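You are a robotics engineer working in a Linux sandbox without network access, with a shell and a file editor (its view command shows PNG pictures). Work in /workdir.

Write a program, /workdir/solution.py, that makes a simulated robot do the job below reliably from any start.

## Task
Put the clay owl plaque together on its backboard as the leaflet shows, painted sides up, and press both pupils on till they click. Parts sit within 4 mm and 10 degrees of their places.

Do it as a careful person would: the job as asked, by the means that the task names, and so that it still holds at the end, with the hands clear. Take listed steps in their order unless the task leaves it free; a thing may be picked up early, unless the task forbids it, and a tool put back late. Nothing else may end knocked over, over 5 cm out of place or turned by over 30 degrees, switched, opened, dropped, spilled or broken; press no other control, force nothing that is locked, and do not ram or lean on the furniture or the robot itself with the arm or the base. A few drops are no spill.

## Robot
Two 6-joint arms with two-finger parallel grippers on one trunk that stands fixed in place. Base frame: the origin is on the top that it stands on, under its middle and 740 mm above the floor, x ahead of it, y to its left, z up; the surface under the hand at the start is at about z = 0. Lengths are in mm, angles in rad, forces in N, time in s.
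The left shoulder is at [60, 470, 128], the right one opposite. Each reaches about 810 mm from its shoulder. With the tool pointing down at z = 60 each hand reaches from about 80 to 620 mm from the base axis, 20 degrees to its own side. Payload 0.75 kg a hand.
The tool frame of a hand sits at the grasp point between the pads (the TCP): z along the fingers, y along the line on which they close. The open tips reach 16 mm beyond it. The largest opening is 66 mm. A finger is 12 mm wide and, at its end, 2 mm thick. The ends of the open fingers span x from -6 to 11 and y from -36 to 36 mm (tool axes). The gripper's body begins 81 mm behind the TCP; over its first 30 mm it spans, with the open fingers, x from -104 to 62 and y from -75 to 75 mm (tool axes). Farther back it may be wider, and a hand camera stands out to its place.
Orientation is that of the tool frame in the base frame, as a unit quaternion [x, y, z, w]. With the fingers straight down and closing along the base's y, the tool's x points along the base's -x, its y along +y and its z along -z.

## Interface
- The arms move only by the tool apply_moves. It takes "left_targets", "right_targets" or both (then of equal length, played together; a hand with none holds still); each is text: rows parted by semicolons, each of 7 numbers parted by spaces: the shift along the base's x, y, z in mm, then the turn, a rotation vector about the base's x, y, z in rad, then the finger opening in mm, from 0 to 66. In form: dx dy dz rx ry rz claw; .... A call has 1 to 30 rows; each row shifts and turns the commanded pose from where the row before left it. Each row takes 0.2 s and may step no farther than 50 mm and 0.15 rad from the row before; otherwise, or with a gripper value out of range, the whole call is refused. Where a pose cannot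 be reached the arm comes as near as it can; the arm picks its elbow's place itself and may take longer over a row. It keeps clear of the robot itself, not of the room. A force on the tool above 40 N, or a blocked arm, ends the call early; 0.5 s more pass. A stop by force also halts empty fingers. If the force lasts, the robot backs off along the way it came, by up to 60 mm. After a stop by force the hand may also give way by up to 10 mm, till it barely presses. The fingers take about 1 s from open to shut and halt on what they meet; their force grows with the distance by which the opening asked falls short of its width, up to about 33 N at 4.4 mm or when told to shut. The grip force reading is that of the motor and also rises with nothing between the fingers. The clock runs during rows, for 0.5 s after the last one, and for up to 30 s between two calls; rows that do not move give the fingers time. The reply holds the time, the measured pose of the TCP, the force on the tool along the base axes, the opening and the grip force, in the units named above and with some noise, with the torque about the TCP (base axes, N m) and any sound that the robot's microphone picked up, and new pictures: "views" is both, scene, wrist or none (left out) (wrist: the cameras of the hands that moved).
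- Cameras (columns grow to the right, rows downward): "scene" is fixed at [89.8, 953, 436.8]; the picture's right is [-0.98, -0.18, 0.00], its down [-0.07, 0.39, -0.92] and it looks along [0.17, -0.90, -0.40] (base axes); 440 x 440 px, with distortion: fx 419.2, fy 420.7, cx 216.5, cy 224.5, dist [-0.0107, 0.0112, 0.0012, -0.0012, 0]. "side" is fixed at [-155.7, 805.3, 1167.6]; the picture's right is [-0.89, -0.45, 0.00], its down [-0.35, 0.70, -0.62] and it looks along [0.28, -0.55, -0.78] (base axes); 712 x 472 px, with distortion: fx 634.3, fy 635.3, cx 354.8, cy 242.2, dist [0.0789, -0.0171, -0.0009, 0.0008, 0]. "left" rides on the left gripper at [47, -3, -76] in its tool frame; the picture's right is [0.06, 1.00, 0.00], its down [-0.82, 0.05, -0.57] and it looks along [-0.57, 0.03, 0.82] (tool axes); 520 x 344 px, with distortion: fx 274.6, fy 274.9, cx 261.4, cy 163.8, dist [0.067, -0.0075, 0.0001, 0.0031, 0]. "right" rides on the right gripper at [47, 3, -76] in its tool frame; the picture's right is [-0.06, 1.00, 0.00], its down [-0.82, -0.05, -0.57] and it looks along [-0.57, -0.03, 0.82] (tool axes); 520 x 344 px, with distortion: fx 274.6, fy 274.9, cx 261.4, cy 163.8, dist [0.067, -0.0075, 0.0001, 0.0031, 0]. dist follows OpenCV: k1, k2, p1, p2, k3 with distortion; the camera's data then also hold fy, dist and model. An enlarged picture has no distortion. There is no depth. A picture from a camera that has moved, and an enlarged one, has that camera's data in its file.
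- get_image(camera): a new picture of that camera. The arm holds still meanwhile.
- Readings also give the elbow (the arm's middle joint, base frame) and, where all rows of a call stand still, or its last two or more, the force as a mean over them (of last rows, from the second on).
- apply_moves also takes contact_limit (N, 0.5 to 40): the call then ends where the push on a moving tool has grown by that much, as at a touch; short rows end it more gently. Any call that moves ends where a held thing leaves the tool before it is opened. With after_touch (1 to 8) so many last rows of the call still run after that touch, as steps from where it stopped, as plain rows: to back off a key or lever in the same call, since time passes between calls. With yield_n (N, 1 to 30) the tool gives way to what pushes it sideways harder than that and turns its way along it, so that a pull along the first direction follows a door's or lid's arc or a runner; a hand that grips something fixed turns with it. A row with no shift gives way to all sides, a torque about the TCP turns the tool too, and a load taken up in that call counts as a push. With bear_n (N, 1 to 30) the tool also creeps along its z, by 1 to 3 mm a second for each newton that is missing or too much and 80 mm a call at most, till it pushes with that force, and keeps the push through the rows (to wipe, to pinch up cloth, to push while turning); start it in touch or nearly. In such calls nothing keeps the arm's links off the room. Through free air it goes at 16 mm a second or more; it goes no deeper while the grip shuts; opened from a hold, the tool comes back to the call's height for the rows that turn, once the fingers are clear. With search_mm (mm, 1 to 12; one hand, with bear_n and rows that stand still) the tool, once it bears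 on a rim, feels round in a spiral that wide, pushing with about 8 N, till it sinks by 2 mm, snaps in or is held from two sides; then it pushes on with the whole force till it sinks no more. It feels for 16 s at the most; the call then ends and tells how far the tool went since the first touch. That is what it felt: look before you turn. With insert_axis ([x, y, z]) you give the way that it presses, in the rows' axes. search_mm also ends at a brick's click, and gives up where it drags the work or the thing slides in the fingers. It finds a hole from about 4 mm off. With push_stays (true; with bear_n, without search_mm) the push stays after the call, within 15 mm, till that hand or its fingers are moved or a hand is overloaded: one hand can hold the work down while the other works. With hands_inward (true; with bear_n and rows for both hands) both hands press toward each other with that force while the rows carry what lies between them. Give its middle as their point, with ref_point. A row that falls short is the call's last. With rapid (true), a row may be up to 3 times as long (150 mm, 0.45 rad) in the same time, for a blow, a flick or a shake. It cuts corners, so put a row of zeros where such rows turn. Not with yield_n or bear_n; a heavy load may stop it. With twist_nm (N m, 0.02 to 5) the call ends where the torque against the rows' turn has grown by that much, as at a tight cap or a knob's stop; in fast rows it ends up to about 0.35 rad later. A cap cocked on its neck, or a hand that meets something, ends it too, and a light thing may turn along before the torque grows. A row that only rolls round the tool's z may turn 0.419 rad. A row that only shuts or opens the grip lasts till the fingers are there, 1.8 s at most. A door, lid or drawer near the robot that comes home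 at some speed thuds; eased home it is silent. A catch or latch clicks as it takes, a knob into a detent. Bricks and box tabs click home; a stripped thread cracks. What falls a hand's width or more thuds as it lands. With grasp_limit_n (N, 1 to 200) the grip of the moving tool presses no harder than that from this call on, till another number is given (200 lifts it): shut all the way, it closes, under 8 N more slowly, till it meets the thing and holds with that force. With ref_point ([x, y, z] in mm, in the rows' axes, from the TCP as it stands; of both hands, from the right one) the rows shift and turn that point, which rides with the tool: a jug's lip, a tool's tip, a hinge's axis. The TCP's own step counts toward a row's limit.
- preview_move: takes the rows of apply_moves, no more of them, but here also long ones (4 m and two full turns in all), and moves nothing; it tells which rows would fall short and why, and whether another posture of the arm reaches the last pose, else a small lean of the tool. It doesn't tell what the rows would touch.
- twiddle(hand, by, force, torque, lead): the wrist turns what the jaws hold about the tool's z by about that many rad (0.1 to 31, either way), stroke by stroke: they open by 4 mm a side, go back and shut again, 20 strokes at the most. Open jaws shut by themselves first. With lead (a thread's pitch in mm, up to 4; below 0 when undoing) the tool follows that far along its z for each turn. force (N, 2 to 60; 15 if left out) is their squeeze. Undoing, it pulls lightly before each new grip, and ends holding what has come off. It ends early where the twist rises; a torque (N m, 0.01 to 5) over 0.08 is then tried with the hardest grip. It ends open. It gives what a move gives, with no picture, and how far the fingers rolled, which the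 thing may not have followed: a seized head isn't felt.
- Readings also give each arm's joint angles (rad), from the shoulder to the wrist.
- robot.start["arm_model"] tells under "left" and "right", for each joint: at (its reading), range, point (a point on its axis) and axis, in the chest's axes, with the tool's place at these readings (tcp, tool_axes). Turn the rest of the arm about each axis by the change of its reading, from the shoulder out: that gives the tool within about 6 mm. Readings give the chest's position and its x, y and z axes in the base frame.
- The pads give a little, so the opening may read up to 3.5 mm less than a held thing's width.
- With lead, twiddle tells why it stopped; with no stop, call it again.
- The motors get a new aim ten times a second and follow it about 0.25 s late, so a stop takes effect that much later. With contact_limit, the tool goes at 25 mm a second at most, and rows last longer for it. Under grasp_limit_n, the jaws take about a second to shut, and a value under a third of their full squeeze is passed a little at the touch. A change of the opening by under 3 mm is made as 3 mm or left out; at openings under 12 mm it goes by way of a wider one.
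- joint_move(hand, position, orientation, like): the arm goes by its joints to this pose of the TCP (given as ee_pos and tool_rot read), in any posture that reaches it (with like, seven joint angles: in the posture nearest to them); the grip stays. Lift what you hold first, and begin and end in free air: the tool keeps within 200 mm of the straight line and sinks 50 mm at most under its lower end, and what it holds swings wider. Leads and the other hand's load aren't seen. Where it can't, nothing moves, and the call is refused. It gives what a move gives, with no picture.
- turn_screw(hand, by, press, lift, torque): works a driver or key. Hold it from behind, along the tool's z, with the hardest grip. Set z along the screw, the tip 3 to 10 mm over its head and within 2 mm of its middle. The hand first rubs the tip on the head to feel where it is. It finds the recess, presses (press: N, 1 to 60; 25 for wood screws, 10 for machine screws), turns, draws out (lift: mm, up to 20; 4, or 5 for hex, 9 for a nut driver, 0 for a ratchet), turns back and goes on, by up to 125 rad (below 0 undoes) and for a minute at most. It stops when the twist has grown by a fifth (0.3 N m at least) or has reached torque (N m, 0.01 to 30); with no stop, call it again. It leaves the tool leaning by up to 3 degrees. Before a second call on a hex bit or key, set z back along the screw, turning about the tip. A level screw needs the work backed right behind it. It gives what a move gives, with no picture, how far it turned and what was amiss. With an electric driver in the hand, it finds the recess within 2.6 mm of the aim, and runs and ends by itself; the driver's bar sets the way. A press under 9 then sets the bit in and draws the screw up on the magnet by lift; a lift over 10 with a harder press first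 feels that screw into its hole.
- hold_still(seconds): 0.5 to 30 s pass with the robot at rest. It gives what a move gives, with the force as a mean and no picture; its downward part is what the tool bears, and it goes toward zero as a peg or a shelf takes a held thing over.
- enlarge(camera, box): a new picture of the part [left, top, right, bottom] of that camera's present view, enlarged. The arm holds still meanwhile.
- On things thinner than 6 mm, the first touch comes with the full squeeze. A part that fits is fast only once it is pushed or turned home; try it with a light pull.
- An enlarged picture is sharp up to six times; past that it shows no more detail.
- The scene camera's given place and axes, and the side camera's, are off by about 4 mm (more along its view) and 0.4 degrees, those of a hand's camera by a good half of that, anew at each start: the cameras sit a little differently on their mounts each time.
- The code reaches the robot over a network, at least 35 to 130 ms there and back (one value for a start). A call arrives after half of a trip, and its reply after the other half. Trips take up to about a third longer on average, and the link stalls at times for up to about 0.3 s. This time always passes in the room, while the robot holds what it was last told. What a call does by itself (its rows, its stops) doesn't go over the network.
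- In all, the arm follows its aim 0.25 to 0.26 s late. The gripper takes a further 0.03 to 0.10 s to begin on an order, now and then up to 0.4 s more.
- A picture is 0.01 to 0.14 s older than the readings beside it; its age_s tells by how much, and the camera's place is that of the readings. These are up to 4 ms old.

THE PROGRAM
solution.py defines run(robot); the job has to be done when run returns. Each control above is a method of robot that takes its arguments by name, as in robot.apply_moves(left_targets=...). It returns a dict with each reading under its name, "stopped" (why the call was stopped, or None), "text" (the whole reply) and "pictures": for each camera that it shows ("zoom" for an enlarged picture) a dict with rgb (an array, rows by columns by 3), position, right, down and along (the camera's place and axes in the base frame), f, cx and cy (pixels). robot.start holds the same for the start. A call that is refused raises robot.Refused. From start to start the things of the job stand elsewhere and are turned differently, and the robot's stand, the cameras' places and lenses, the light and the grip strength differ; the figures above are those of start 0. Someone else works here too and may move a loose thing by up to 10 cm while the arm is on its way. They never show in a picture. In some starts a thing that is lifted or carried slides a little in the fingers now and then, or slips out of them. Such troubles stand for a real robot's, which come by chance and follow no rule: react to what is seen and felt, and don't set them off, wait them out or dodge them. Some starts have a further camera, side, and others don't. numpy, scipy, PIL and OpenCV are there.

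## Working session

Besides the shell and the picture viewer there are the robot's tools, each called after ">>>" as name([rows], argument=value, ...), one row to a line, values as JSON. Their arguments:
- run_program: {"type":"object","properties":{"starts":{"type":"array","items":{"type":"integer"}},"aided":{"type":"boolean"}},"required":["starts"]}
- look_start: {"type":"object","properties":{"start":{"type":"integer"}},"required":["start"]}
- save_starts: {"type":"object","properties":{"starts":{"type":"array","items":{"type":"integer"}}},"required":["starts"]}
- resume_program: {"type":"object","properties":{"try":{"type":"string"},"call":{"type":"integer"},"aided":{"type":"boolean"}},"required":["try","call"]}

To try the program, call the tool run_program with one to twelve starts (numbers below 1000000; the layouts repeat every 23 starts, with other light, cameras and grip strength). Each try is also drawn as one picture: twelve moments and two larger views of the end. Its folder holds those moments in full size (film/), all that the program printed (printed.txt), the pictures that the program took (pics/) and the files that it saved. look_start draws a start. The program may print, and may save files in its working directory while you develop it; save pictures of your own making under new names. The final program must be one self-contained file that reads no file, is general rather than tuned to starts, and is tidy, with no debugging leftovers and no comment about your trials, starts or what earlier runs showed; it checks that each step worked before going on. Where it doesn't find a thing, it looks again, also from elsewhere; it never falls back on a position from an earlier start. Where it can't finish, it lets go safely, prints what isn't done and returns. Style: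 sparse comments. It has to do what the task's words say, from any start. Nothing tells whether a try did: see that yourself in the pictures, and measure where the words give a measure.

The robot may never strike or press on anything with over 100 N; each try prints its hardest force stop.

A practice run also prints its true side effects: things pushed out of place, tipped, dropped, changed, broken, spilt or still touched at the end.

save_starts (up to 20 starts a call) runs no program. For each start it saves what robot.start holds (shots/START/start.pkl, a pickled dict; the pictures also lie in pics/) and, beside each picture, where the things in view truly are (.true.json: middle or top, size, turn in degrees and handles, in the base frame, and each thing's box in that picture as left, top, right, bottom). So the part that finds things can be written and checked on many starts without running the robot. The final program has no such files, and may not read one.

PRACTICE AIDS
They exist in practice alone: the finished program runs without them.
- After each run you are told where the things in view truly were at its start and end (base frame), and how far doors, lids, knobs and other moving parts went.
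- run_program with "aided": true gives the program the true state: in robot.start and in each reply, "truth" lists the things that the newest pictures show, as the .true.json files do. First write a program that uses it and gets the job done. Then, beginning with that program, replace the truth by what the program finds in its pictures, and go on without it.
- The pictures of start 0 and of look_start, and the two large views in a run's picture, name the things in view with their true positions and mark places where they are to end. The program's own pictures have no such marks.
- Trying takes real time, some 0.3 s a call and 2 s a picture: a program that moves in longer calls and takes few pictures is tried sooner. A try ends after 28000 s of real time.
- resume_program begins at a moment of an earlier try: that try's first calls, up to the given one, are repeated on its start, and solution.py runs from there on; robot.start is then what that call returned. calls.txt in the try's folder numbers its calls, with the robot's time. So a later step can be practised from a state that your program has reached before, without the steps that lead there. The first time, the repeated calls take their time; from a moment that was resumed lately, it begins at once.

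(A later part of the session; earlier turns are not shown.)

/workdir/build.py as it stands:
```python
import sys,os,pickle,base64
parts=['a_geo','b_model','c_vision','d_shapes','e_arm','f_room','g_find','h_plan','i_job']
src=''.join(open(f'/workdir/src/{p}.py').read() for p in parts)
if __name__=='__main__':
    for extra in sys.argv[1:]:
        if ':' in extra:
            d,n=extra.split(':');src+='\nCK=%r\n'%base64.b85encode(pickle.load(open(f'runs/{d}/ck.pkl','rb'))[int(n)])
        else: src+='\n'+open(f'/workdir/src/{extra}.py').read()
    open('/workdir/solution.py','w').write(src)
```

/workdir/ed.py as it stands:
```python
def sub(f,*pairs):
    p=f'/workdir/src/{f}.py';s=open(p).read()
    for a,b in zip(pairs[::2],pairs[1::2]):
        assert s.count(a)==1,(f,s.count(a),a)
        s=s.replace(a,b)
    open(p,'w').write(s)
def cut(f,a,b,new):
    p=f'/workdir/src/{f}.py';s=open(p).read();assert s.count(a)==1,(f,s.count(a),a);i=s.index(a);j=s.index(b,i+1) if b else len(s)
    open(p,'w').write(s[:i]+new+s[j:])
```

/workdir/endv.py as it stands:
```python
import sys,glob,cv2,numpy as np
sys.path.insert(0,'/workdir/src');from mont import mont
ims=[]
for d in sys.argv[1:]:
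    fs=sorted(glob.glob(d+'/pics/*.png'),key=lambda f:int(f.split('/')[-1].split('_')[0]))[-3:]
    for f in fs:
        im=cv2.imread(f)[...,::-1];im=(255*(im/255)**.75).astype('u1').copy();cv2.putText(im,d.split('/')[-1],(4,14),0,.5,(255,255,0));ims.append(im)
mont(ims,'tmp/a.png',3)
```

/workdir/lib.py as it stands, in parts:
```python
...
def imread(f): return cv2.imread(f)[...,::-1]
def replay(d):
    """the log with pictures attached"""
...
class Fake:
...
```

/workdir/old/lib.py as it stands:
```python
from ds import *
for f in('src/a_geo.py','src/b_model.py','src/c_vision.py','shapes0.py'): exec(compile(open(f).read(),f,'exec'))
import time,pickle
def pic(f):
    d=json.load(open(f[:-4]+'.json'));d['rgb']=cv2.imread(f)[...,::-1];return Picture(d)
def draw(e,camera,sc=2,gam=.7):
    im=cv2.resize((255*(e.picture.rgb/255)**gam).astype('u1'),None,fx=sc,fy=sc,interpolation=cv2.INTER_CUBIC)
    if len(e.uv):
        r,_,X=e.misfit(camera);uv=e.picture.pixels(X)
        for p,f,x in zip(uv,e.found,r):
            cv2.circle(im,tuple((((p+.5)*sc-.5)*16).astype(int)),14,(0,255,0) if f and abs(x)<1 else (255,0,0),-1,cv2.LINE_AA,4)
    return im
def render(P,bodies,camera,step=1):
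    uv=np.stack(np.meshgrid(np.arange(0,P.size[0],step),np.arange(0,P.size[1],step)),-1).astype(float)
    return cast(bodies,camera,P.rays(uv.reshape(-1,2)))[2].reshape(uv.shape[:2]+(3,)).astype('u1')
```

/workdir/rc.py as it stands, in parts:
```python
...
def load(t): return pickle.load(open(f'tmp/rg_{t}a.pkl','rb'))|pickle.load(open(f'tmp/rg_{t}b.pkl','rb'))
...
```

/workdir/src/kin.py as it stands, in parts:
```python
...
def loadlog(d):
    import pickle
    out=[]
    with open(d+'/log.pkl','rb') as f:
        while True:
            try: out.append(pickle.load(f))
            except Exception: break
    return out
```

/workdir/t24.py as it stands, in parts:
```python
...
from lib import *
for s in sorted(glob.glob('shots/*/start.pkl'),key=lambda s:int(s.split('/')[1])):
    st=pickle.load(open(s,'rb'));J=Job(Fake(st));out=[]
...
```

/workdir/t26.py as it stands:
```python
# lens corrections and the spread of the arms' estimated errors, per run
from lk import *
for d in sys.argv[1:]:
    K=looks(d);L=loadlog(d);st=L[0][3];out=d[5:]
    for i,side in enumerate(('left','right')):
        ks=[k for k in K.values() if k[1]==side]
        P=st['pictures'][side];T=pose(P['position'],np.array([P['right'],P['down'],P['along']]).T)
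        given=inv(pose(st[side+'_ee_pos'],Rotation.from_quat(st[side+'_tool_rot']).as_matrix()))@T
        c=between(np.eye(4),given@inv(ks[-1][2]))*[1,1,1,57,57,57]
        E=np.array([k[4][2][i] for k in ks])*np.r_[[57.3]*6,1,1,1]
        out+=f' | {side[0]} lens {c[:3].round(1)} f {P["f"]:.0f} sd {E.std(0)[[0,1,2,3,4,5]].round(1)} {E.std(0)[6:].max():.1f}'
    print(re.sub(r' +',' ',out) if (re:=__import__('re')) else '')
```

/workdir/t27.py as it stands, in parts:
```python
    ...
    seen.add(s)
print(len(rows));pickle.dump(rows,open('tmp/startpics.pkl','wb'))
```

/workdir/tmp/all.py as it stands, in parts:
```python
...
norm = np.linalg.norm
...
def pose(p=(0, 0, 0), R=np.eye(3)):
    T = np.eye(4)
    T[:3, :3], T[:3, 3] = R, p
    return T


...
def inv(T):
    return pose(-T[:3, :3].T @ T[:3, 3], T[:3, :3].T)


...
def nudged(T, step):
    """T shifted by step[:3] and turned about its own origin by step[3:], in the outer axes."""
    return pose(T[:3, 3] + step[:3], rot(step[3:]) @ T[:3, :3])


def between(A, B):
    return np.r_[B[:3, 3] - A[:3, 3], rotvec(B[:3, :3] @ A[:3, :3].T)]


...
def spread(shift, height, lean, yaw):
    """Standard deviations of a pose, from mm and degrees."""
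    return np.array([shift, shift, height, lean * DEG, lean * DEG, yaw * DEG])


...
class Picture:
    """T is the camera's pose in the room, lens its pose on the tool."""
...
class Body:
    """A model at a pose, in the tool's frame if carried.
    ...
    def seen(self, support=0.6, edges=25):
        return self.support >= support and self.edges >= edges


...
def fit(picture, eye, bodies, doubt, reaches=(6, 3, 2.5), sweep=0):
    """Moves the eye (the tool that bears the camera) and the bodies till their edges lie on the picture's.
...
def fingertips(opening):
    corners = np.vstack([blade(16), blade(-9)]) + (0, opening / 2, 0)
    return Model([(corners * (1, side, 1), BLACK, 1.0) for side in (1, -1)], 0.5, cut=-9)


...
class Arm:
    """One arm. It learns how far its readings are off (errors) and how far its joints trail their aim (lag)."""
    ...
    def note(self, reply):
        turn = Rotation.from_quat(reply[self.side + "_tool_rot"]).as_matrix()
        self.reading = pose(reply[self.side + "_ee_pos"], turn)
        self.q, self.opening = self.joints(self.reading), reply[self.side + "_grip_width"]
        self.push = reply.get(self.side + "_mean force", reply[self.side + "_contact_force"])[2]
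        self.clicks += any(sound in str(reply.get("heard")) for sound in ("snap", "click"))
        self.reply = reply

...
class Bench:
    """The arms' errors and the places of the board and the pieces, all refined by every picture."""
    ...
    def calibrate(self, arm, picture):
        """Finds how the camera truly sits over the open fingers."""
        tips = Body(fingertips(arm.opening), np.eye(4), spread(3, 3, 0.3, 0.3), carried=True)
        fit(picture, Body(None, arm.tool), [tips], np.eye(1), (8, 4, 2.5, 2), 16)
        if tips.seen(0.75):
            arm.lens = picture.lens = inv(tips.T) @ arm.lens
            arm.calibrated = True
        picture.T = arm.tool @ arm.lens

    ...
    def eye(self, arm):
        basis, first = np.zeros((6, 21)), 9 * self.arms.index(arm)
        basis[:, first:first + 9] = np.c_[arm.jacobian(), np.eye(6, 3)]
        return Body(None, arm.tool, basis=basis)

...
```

```bash
cd /workdir && cat > t28.py <<'E'
from lib import *
import sys,os,types
def calib(arm,picture,depths):
    tries=[]
    for d in depths:
        tips = Body(fingertips(arm.opening), pose(d*arm.lens[:3,2]), spread(3, 3, 0.3, 0.3), carried=True)
        fit(picture, Body(None, arm.tool), [tips], np.eye(1), (8, 4, 2.5, 2), 16)
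        tries.append(tips)
    return tries
rows=pickle.load(open('tmp/startpics.pkl','rb'))
L=replay('runs/045_start96');lens={s:Arm(Fake(L[0][3]),s).lens for s in('left','right')}
out=[]
for s,side,f in rows:
    d=os.path.dirname(os.path.dirname(f));j=json.load(open(f));j['rgb']=imread(f[:-4]+'png');p=Picture(j);ln=lens[side];st=None
    if os.path.exists(d+'/start.pkl'): st=pickle.load(open(d+'/start.pkl','rb'))
    elif os.path.exists(d+'/log.pkl'): st=loadlog(d)[0][3]
    if st is not None:
        T=pose(st[side+'_ee_pos'],Rotation.from_quat(st[side+'_tool_rot']).as_matrix());ln=inv(T)@p.T
    arm=types.SimpleNamespace(opening=66.,lens=ln,tool=p.T@inv(ln));p.lens=ln
    t=time.time();tr=calib(arm,p,(0,-5,5,-10,10));t=time.time()-t
    b=max(tr,key=lambda b:b.support)
    out.append((s,side,[x.support for x in tr],[x.T[:3,3]@ln[:3,:3] for x in tr],between(lens[side],ln)))
    if tr[0].support<0.9 or norm(b.T[:3,3]-tr[0].T[:3,3])>0.4 or abs(b.T[:3,3]@ln[:3,2])>4.5: print(s,side,[round(float(x.support),2) for x in tr],[round(float(x.T[:3,3]@ln[:3,2]),1) for x in tr],b.T[:3,3]@ln[:3,:3],round(t,2))
pickle.dump(out,open('tmp/cal.pkl','wb'))
best=np.array([o[3][np.argmax(o[2])] for o in out]);print(best.mean(0),best.std(0),best.min(0),best.max(0));print(np.abs([o[4] for o in out]).max(0))
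np.set_printoptions(precision=2);print(np.sort([max(o[2]) for o in out])[:20])
E
python3 t28.py
```

```text
11 left [1.0, 0.58, 1.0, 0.58, 1.0] [6.0, -3.8, 6.1, -3.9, 6.1] [-0.9 -0.2  6. ] 0.17
6 right [1.0, 0.73, 1.0, 0.45, 0.71] [4.5, 0.8, 4.6, -9.0, 5.9] [-2.7 -1.3  4.5] 0.16
28 right [0.73, 1.0, 0.64, 1.0, 0.46] [-3.2, -5.8, 2.5, -5.8, 9.1] [ 1.3  0.3 -5.8] 0.17
47 left [1.0, 0.56, 1.0, 0.44, 1.0] [6.1, -3.7, 6.2, -7.7, 6.2] [-1.3  0.2  6.1] 0.15
53 right [1.0, 0.8, 1.0, 0.45, 1.0] [6.4, -3.7, 6.4, -8.6, 6.4] [-1.1 -0.1  6.4] 0.16
69 left [1.0, 0.56, 1.0, 0.72, 1.0] [5.9, -4.1, 5.9, -4.7, 5.9] [-0.3 -1.9  5.9] 0.29
22 left [1.0, 0.53, 1.0, 0.42, 0.72] [4.9, -5.7, 4.9, -7.8, 7.5] [1.7 0.7 4.9] 0.16
42 left [1.0, 0.74, 1.0, 0.46, 0.79] [4.6, 1.2, 4.7, -8.9, 7.8] [3.  1.2 4.6] 0.14
64 right [0.72, 0.97, 0.71, 0.98, 0.59] [-2.2, -4.7, 0.6, -4.7, 3.4] [-0.1  0.5 -4.7] 0.15
58 left [1.0, 0.5, 1.0, 0.37, 1.0] [6.0, -3.9, 6.1, -8.7, 6.1] [1.4 1.8 6. ] 0.15
61 left [0.99, 0.72, 0.99, 0.6, 0.7] [4.6, 0.8, 4.6, -5.9, 6.9] [ 0.4 -0.7  4.6] 0.16
62 right [1.0, 0.56, 1.0, 0.29, 0.72] [4.6, -4.1, 4.6, -9.0, 6.0] [-1.3  3.7  4.6] 0.16
75 right [0.75, 1.0, 0.44, 1.0, 0.45] [-2.1, -5.3, 4.8, -5.3, 10.5] [ 2.4 -0.1 -5.3] 0.16
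1019 left [0.9, 0.89, 0.73, 0.5, 0.63] [-1.3, -1.3, 2.7, -10.8, 5.1] [-2.1  2.3 -1.3] 0.16
77 right [0.99, 0.7, 0.99, 0.47, 0.99] [6.6, 2.1, 6.6, -7.3, 6.6] [0.4 0.1 6.6] 0.16
78 right [0.97, 0.52, 0.97, 0.31, 0.96] [5.0, -3.9, 5.0, -7.9, 5.1] [-0.7  2.7  5. ] 0.16
80 right [1.0, 1.0, 0.48, 1.0, 0.49] [-6.2, -6.2, 4.8, -6.2, 8.3] [ 1.7  0.9 -6.2] 0.15
84 right [1.0, 0.59, 1.0, 0.44, 1.0] [5.1, -3.7, 5.1, -8.2, 5.1] [-1.6  1.5  5.1] 0.15
90 right [0.58, 0.56, 0.99, 0.21, 0.99] [-2.0, -2.0, 6.8, -8.8, 6.8] [-2.3  3.   6.8] 0.17
92 left [0.69, 0.99, 0.45, 0.99, 0.5] [-3.1, -5.3, 3.1, -5.3, 7.4] [-1.   3.2 -5.3] 0.16
94 left [0.99, 0.5, 0.99, 0.52, 0.99] [6.0, -4.3, 6.0, -3.3, 6.0] [ 0.5 -1.   6. ] 0.17
96 right [0.71, 0.72, 0.37, 0.99, 0.4] [-4.9, -7.5, 4.2, -9.8, 6.7] [-0.3 -1.3 -9.8] 0.16
98 left [0.99, 0.53, 0.99, 0.27, 0.99] [5.2, -3.3, 5.2, -9.9, 5.2] [2.6 2.8 5.2] 0.16
1002 right [0.69, 0.97, 0.45, 0.97, 0.46] [-5.4, -7.3, 4.4, -7.3, 7.4] [ 1.   0.  -7.3] 0.16
1003 left [0.58, 0.59, 0.98, 0.44, 0.98] [-2.2, -2.2, 8.0, -7.5, 8.1] [-1.5 -1.3  8. ] 0.16
1007 left [0.71, 0.98, 0.72, 0.98, 0.47] [-2.8, -5.0, -2.8, -5.0, 8.1] [-0.4  2.9 -5. ] 0.15
1012 left [1.0, 0.56, 1.0, 0.24, 1.0] [5.0, -4.8, 5.0, -9.0, 5.1] [-0.8  3.3  5. ] 0.16
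[-0.1  0.5  0.6] [1.5 1.6 2.7] [-4.4 -5.1 -9.8] [5.4 6.1 8. ]
[2.7 1.6 1.3 0.  0.  0. ]
[0.9  0.91 0.92 0.92 0.92 0.94 0.94 0.95 0.96 0.96 0.96 0.96 0.96 0.96 0.96 0.96 0.97 0.97 0.97 0.97]
```

```bash
cd /workdir && cat > tmp/e1.py <<'E'
from ed import *
sub('f_room','''        tips = Body(fingertips(arm.opening), np.eye(4), spread(3, 3, 0.3, 0.3), carried=True)
        fit(picture, Body(None, arm.tool), [tips], np.eye(1), (8, 4, 2.5, 2), 16)
        if tips.seen(0.75):
''','''        model, doubt = fingertips(arm.opening), spread(3, 3, 0.3, 0.3)
        tries = [Body(model, pose(d * arm.lens[:3, 2]), doubt, carried=True) for d in (0, -4, 4, -8, 8, -12, 12)]
        for tips in tries:
            fit(picture, Body(None, arm.tool), [tips], np.eye(1), (8, 4, 2.5, 2), 16)
        tips = max(tries, key=lambda b: b.support)
        if tips.seen(0.82):
''')
E
PYTHONPATH=. python3 tmp/e1.py && python3 build.py dev && cat > t28b.py <<'E'
from lib import *
import os,types
rows=pickle.load(open('tmp/startpics.pkl','rb'));old={(o[0],o[1]):o for o in pickle.load(open('tmp/cal.pkl','rb'))}
L=replay('runs/045_start96');lens={s:Arm(Fake(L[0][3]),s).lens for s in('left','right')};dd=[]
for s,side,f in rows:
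    j=json.load(open(f));j['rgb']=imread(f[:-4]+'png');p=Picture(j);ln=lens[side]
    o=old[s,side];ln=nudged(ln,o[4])
    arm=types.SimpleNamespace(opening=66.,lens=ln,tool=p.T@inv(ln),calibrated=False);p.lens=ln
    Bench.calibrate(None,arm,p)
    d=(ln[:3,3]-arm.lens[:3,3])@ln[:3,:3]-o[3][np.argmax(o[2])];dd.append(d)
    if not arm.calibrated or norm(d)>0.6: print(s,side,arm.calibrated,d)
print(np.abs(dd).max(0))
E
python3 t28b.py
```

```text
[0.3 0.4 0. ]
```

>>> run_program(starts=[96,92,1003])

```text
start 96: the program ran to its end; ended at 1340 s after 766 calls; force stops 0; side effects: none; picture: runs/047_start96/film.png
truly, at the start (base frame, mm): plaque backboard middle [340.0, 41.0, 26.0], turned 90.0 degrees; long breast piece middle [219.0, 213.0, 5.0], turned -111.0 degrees; medium breast piece middle [417.0, 195.0, 5.0], turned -79.0 degrees; short breast piece middle [301.0, -146.0, 5.0], turned 78.0 degrees; long left wing middle [222.0, 465.0, 5.0], turned -79.0 degrees; medium left wing middle [258.0, 347.0, 5.0], turned -88.0 degrees; short left wing middle [75.0, 320.0, 5.0], turned -167.0 degrees; long right wing middle [76.0, -208.0, 5.0], turned 78.0 degrees; medium right wing middle [159.0, -111.0, 5.0], turned 78.0 degrees; short right wing middle [124.0, -288.0, 5.0], turned -131.0 degrees; owl head middle [529.0, 348.0, 5.0], turned -47.0 degrees; owl face middle [370.0, -234.0, 10.0], turned -173.0 degrees; owl beak middle [318.0, -347.0, 7.0], turned -67.0 degrees; eye ring middle [210.0, -299.0, 5.0], turned -75.0 degrees; eye ring middle [236.0, -161.0, 5.0], turned -99.0 degrees; clay branch middle [379.0, 368.0, 10.0], turned -83.0 degrees
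truly, at the end (base frame, mm): plaque backboard middle [340.0, 42.0, 26.0], turned 90.0 degrees; long breast piece middle [360.0, 43.0, 19.0], turned 91.0 degrees; medium breast piece middle [341.0, 42.0, 29.0], turned 90.0 degrees; short breast piece middle [321.0, 42.0, 39.0], turned 90.0 degrees; long left wing middle [349.0, -11.0, 19.0], turned 89.0 degrees; medium left wing middle [334.0, -9.0, 29.0], turned 90.0 degrees; short left wing middle [321.0, -9.0, 39.0], turned 90.0 degrees; long right wing middle [350.0, 96.0, 19.0], turned 93.0 degrees; medium right wing middle [335.0, 94.0, 29.0], turned 91.0 degrees; short right wing middle [321.0, 94.0, 39.0], turned 90.0 degrees; owl head middle [254.0, 42.0, 19.0], turned 90.0 degrees; owl face middle [264.0, 42.0, 34.0], turned 90.0 degrees; owl beak middle [279.0, 41.0, 41.0], turned 90.0 degrees; eye ring middle [261.0, 17.0, 39.0], turned 15.0 degrees; eye ring middle [261.0, 66.0, 39.0], turned 177.0 degrees; clay branch middle [433.0, 42.0, 24.0], turned 90.0 degrees
The owl is put together and both pupils have clicked.

start 92: the program ran to its end; ended at 1410 s after 787 calls; force stops 0; side effects: none; picture: runs/047_start92/film.png
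truly, at the start (base frame, mm): plaque backboard middle [372.0, 52.0, 26.0], turned -90.0 degrees; long breast piece middle [262.0, 199.0, 5.0], turned -94.0 degrees; medium breast piece middle [458.0, 232.0, 5.0], turned -99.0 degrees; short breast piece middle [455.0, -121.0, 5.0], turned 162.0 degrees; long left wing middle [220.0, 446.0, 5.0], turned -95.0 degrees; medium left wing middle [224.0, 303.0, 5.0], turned -42.0 degrees; short left wing middle [55.0, 83.0, 5.0], turned -17.0 degrees; long right wing middle [283.0, -122.0, 5.0], turned -80.0 degrees; medium right wing middle [269.0, -306.0, 5.0], turned -125.0 degrees; short right wing middle [176.0, -344.0, 5.0], turned 36.0 degrees; owl head middle [486.0, 348.0, 5.0], turned -7.0 degrees; owl face middle [519.0, -248.0, 10.0], turned 86.0 degrees; owl beak middle [134.0, -59.0, 7.0], turned -81.0 degrees; eye ring middle [233.0, -229.0, 5.0], turned 101.0 degrees; eye ring middle [136.0, 18.0, 5.0], turned -76.0 degrees; clay branch middle [362.0, 364.0, 10.0], turned -89.0 degrees
truly, at the end (base frame, mm): plaque backboard middle [373.0, 52.0, 26.0], turned -90.0 degrees; long breast piece middle [353.0, 51.0, 19.0], turned -88.0 degrees; medium breast piece middle [372.0, 52.0, 29.0], turned -88.0 degrees; short breast piece middle [391.0, 52.0, 39.0], turned -90.0 degrees; long left wing middle [363.0, 106.0, 19.0], turned -93.0 degrees; medium left wing middle [377.0, 106.0, 29.0], turned -93.0 degrees; short left wing middle [391.0, 105.0, 39.0], turned -90.0 degrees; long right wing middle [363.0, 0.0, 19.0], turned -90.0 degrees; medium right wing middle [378.0, 0.0, 29.0], turned -88.0 degrees; short right wing middle [392.0, 1.0, 39.0], turned -91.0 degrees; owl head middle [458.0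, 53.0, 19.0], turned -90.0 degrees; owl face middle [448.0, 52.0, 34.0], turned -90.0 degrees; owl beak middle [433.0, 52.0, 41.0], turned -89.0 degrees; eye ring middle [452.0, 77.0, 39.0], turned 1.0 degrees; eye ring middle [452.0, 29.0, 39.0], turned -119.0 degrees; clay branch middle [279.0, 52.0, 24.0], turned -90.0 degrees
The owl is put together and both pupils have clicked.

start 1003: the program ran to its end; ended at 1239 s after 715 calls; force stops 0; side effects: none; picture: runs/047_start1003/film.png
truly, at the start (base frame, mm): plaque backboard middle [335.0, -10.0, 26.0], turned -90.0 degrees; long breast piece middle [287.0, 140.0, 5.0], turned -83.0 degrees; medium breast piece middle [454.0, 147.0, 5.0], turned 103.0 degrees; short breast piece middle [302.0, -177.0, 5.0], turned -86.0 degrees; long left wing middle [76.0, 237.0, 5.0], turned 4.0 degrees; medium left wing middle [85.0, 4.0, 5.0], turned 5.0 degrees; short left wing middle [484.0, 348.0, 5.0], turned -174.0 degrees; long right wing middle [266.0, -274.0, 5.0], turned -85.0 degrees; medium right wing middle [267.0, -365.0, 5.0], turned -175.0 degrees; short right wing middle [437.0, -339.0, 5.0], turned 107.0 degrees; owl head middle [536.0, 255.0, 5.0], turned -13.0 degrees; owl face middle [507.0, -220.0, 10.0], turned -102.0 degrees; owl beak middle [367.0, -426.0, 7.0], turned 54.0 degrees; eye ring middle [158.0, -349.0, 5.0], turned 40.0 degrees; eye ring middle [60.0, -176.0, 5.0], turned -83.0 degrees; clay branch middle [379.0, 312.0, 10.0], turned -62.0 degrees
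truly, at the end (base frame, mm): plaque backboard middle [335.0, -8.0, 26.0], turned -90.0 degrees; long breast piece middle [315.0, -9.0, 19.0], turned -89.0 degrees; medium breast piece middle [334.0, -7.0, 29.0], turned -90.0 degrees; short breast piece middle [353.0, -8.0, 39.0], turned -90.0 degrees; long left wing middle [325.0, 46.0, 19.0], turned -93.0 degrees; medium left wing middle [340.0, 45.0, 29.0], turned -93.0 degrees; short left wing middle [354.0, 45.0, 39.0], turned -90.0 degrees; long right wing middle [325.0, -62.0, 19.0], turned -86.0 degrees; medium right wing middle [340.0, -60.0, 29.0], turned -90.0 degrees; short right wing middle [354.0, -60.0, 39.0], turned -89.0 degrees; owl head middle [420.0, -7.0, 19.0], turned -90.0 degrees; owl face middle [410.0, -7.0, 34.0], turned -90.0 degrees; owl beak middle [394.0, -7.0, 41.0], turned -89.0 degrees; eye ring middle [414.0, 17.0, 39.0], turned -141.0 degrees; eye ring middle [414.0, -31.0, 39.0], turned -173.0 degrees; clay branch middle [241.0, -8.0, 24.0], turned -90.0 degrees
The owl is put together and both pupils have clicked.
```

```bash
cd /workdir && python3 endv.py runs/047_start96 runs/047_start92 runs/047_start1003 && for r in runs/047_start*; do echo $r; grep -n "SETBACK\|dropped" $r/say.txt; done; python3 t26.py runs/047_start*
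```

```text
runs/047_start1003
runs/047_start92
42:41   SETBACK it has moved 
240:399   SETBACK the fingers have landed on something 
264:446   SETBACK the fingers have landed on something 
333:571   SETBACK it lies otherwise than planned for 
runs/047_start96
362:640   SETBACK the hand won't settle over it 
047_start1003 | l lens [-3.7 -1.3 7.5] f 275 sd [0.1 0.1 0.1 0.1 0.1 0.1] 1.2 | r lens [ 1.1 -2. -2.5] f 275 sd [0.1 0.1 0.1 0.1 0.1 0.1] 0.9
047_start92 | l lens [ 1.1 -1.4 -6. ] f 275 sd [0.1 0.1 0.1 0.1 0.1 0.1] 0.6 | r lens [-1.5 0.4 -1.5] f 275 sd [0.1 0.1 0.1 0.1 0.1 0.2] 0.7
047_start96 | l lens [0.4 0.3 0.3] f 275 sd [0.1 0. 0.1 0.1 0.1 0.1] 1.1 | r lens [ 6.7 0.1 -7.3] f 275 sd [0.1 0.1 0.3 0.1 0.2 0.1] 1.2
```

View /workdir/tmp/a.png

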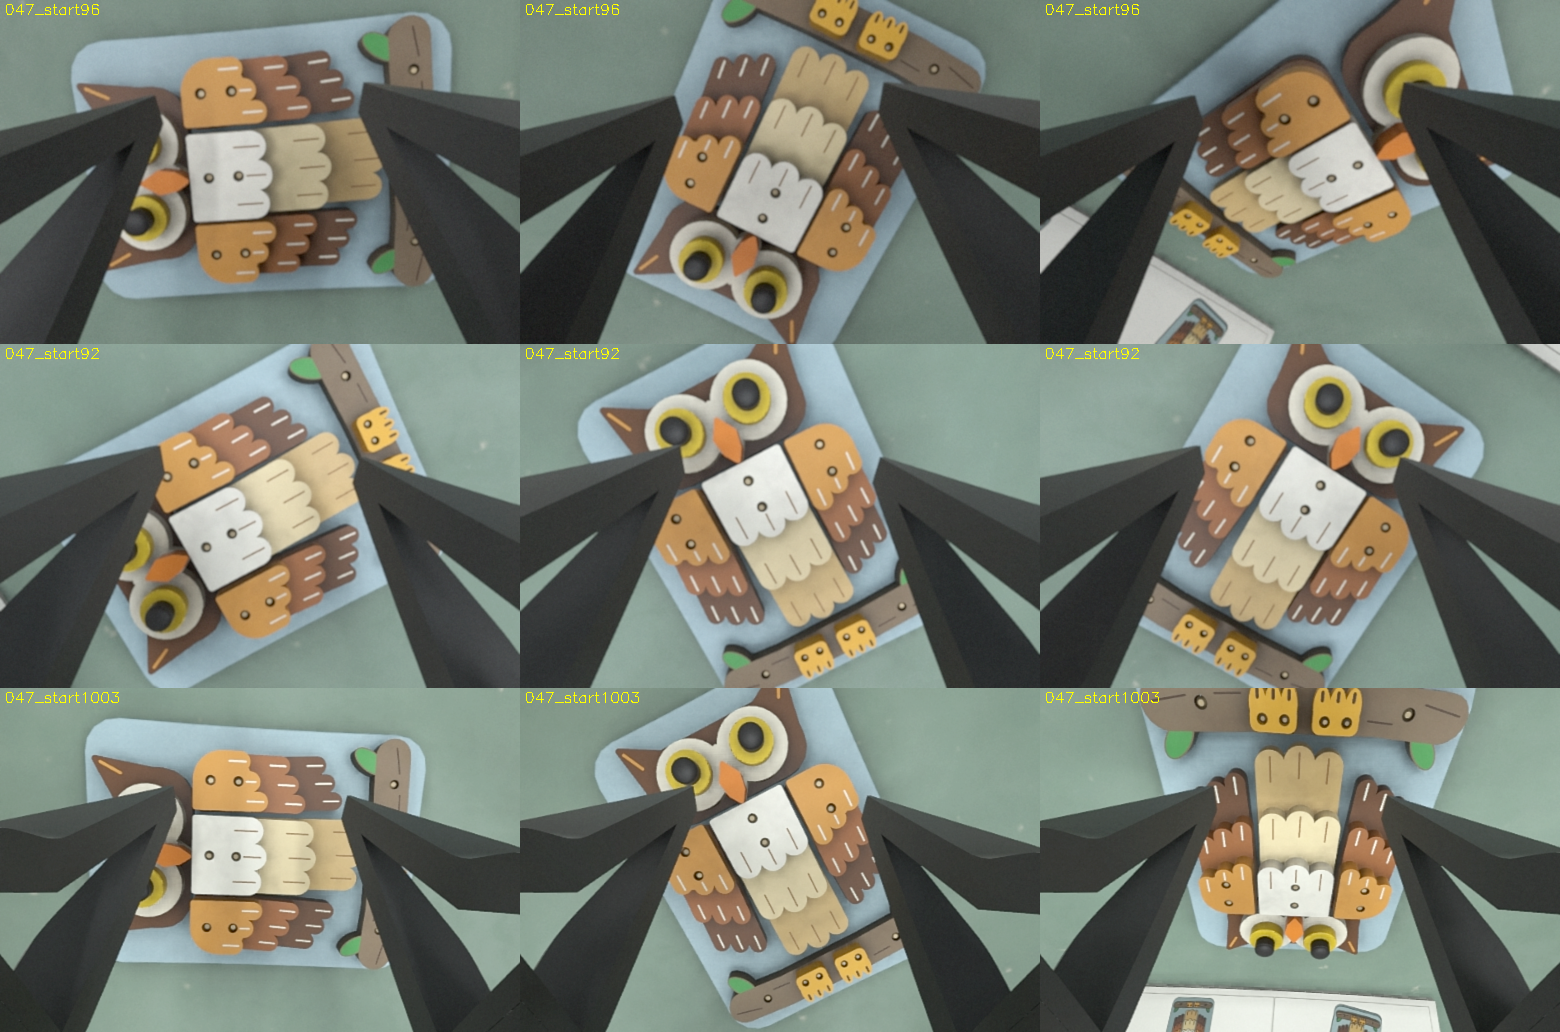

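```bash
cd /workdir && sed -n 228,275p runs/047_start92/say.txt; cat t20.py; cat st.py
```

```text
374   approach 3 0.6 1.0
378   gripped 48.8 of 50 miss [0.7 0.5 0.2]
380   look r [('backboard', 22, 0.5)]
380   hold [ 0.2 -0.3  0.   0.   0.  -0.3] 193 0.99
383   look r []
383   hold [-0.  -0.   0.  -0.2 -0.  -0. ] 202 1.0
388   approach 5 0.4 -0.7
391 face 1.4 left tilt 10 open 66.0 
394   look l []
394   found face [ 235. -107.] 0.95 1.32
396   look l []
398   approach 2 0.1 1.1
399   SETBACK the fingers have landed on something 
402 face 1.6 left tilt 10 open 66.0 
404   look l []
406   look l []
410   approach 4 1.4 -0.4
414   gripped 48.8 of 50 miss [ 0.5 -0.8  1. ]
416   look l [('backboard', 61, 0.67)]
416   hold [ 0.  -0.2 -0.2  0.1 -0.   0.3] 207 1.0
418   look l []
418   hold [ 0.  -0.   0.   0.1  0.  -0. ] 197 1.0
421   look l []
421   hold [ 0.   0.   0.  -0.1  0.   0. ] 184 0.99
424   approach 3 1.0 -2.7
431   sunk True drop 1.7 [ 0.7 -0.1  1.   0.3 -0.2 -0. ] 5.16
432   look l [('head', 144, 0.78), ('medium le', 71, 0.69)]
432   hold [-0.   0.  -0.  -0.1 -0.   0.1] 198 1.0
436   look l [('medium br', 140, 0.66)]
436   seated [ 0.2 -0.2  0.3 -0.  -0.   0. ] 211 0.92
436 == seat 11 short left wing t 778.7
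436 short left wing 1.2 left tilt -10 open 60.0 
438   look l []
438   found short left wing [58. 82.] 0.96 1.38
440   look l []
444   approach 4 0.8 0.0
446   SETBACK the fingers have landed on something 
449 short left wing 0.9 left tilt 10 open 60.0 
451   look l []
453   look l []
457   approach 4 0.5 0.6
461   gripped 38.5 of 40 miss [ 0.8 -0.7 -0.1]
463   look l []
463   hold [ 0.3  0.2 -0.2  0.4 -0.   0.5] 164 0.97
465   look l [('medium le', 38, 0.45), ('foot', 56, 0.71)]
465   hold [-0.   0.   0.2 -0.2  0.  -0.1] 159 0.94
467   look l [('long brea', 87, 0.66), ('medium le', 83, 0.53)]
467   hold [ 0.  -0.  -0.1  0.2  0.  -0. ] 155 0.96
from lk import *
ims=[]
for a in sys.argv[1:]:
    d,n=a.split(':');d='runs/'+d;K=looks(d);L=replay(d);p,bs,f=scene(L,K[int(n)],True);ims+=[draw(p,bs+f,1.5)]
mont(ims,'tmp/a.png',2)
# summary of runs: only what is out of the ordinary
import sys,re,numpy as np
for d in sys.argv[1:]:
    print('##',d);seat='';tries=0;out=[];prev=None
    def put(l):
        global prev
        k=re.sub(r'^\d+','',l)
        if k!=prev: print('  ',l[:130])
        prev=k
    for l in open(d+'/say.txt'):
        l=' '.join(l.split());n=l.split()[0] if l else ''
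        if '== seat' in l: seat=' '.join(l.split()[4:-2]);tries=0;continue
        m=re.match(r'(\d+) (hold|seated|sunk \w+ drop \S+) \[(.*)\] (\S+) ?([\d.]*)',l)
        if m:
            v=np.array(m[3].split(),float);nv=np.linalg.norm
            if m[2]=='hold' and (nv(v[:3])>2 or nv(v[3:])>6 or float(m[5])<0.75): put(f'{l} {seat}')
            if m[2]=='seated' and (nv(v[:2])>1.7 or abs(v[2])>(3 if seat=='pupil' else 1.6) or nv(v[3:5])>3 or float(m[5])<0.65): put(f'{l} {seat}')
            if m[2][:4]=='sunk':
                tries+=1
                if 'False' in l and v[2]-float(m[2].split()[-1])>3: put(f'{l} {seat}')
        elif re.search('SETBACK|dropped|drag|stray|Traceback|Error|hunt|pulse|adopt|tumble',l): put(f'{l[:90]} | {seat}')
```

```bash
cd /workdir && python3 - <<'E'
from lib import *
L=loadlog('runs/047_start92')
for n,name,kw,r,t in L:
    if 395<=n<=401 or 441<=n<=448 or 408<=n<=413:
        print(n,name,np.array(r['left_ee_pos']),r['left_contact_force'],r.get('left_mean force'),len(kw.get('left_targets','').split(';')),np.array([x.split() for x in kw['left_targets'].split(';')],float).sum(0)[:3] if 'left_targets' in kw else '')
E
grep -c "landed" runs/04[2-7]*/say.txt | grep -v ":0"
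```

```text
395 apply_moves [225.5 -79.4  35.4] [-7.7, 23.5, -1.7] [-7.53, 24.08, -1.63] 7 [ 17.2 -27.2 -28. ]
396 apply_moves [225.6 -79.5  35.5] [-7.2, 22.9, -1.0] [-6.94, 23.07, -1.36] 1 [0. 0. 0.]
397 apply_moves [227.5 -81.7  31.5] [-6.3, 24.4, -0.7] [-7.44, 23.95, -1.33] 3 [ 2.6 -2.9 -4. ]
398 apply_moves [228.4 -82.7  29.2] [-7.2, 23.3, -0.6] [-7.5, 24.0, -0.7] 3 [ 0.7 -0.7 -2.4]
399 apply_moves [228.9 -84.4  27.9] [-0.6, 2.2, 4.4] [-1.46, 4.11, 3.73] 3 [-1.2 -0.2 -5.4]
400 apply_moves [228.9 -84.4  27.6] [-1.1, 1.9, 2.6] [-0.56, 2.52, 4.0] 1 [0. 0. 0.]
401 apply_moves [229.1 -84.1  27.2] [-0.6, 2.7, 3.1] [-0.91, 2.46, 3.76] 2 [0. 0. 0.]
408 apply_moves [229.7 -81.6  31. ] [-6.2, 19.5, 0.8] [-6.19, 21.39, 0.36] 3 [ 0.9 -1.  -0. ]
409 apply_moves [230.2 -84.4  31.4] [-0.7, 3.0, 3.0] [-0.06, 0.88, 3.54] 3 [-1.2 -0.7 -2.4]
410 apply_moves [230.2 -82.7  28.1] [7.5, -28.8, -1.9] [7.34, -25.46, -0.89] 3 [-0.6 -0.6 19.3]
411 apply_moves [230.2 -83.2  27.8] [6.3, -21.7, -1.5] [6.82, -23.51, -0.57] 3 [-0.6 -0.1 -4. ]
412 apply_moves [228.9 -82.2  23.7] [7.3, -24.7, -1.6] [7.44, -25.62, -1.28] 3 [-0.6  0.2 -4. ]
413 apply_moves [228.8 -82.1  17. ] [1.7, -5.4, 5.3] [2.42, -7.03, 5.03] 3 [ -0.    3.9 -27.8]
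441 apply_moves [60.9 92.2 34.4] [-0.7, -1.1, 4.4] [-0.78, -3.55, 6.09] 4 [ 1.6  2.8 -9.2]
442 apply_moves [60.6 95.  28. ] [-0.8, 11.3, 0.8] [-1.28, 10.88, 0.4] 3 [-0.6 -0.3 -3.9]
443 apply_moves [60.7 93.8 27.6] [-1.2, 12.1, 1.3] [-0.72, 12.31, 1.3] 3 [ 0.7 -3.  -0.4]
444 apply_moves [61.2 91.  27.3] [-0.7, 8.6, 2.8] [-1.37, 9.26, 2.19] 3 [ 0.4 -1.9 -0. ]
445 apply_moves [61.2 88.9 25.3] [-0.2, 3.0, 4.6] [-0.21, 5.09, 4.05] 3 [-0.7  0.3 -4. ]
446 apply_moves [61.4 87.9 23.6] [-0.9, -3.6, 5.8] [-0.87, -2.89, 5.8] 3 [ 0.1  1.6 -4. ]
447 apply_moves [61.4 88.1 23.3] [0.2, -2.7, 5.1] [-0.71, -3.3, 5.78] 1 [0. 0. 0.]
448 apply_moves [61.6 88.3 23.1] [0.7, -2.5, 1.7] [0.99, -2.9, 1.38] 2 [0. 0. 0.]
runs/042_start1000/say.txt:1
runs/045_start96/say.txt:1
runs/047_start92/say.txt:2
```

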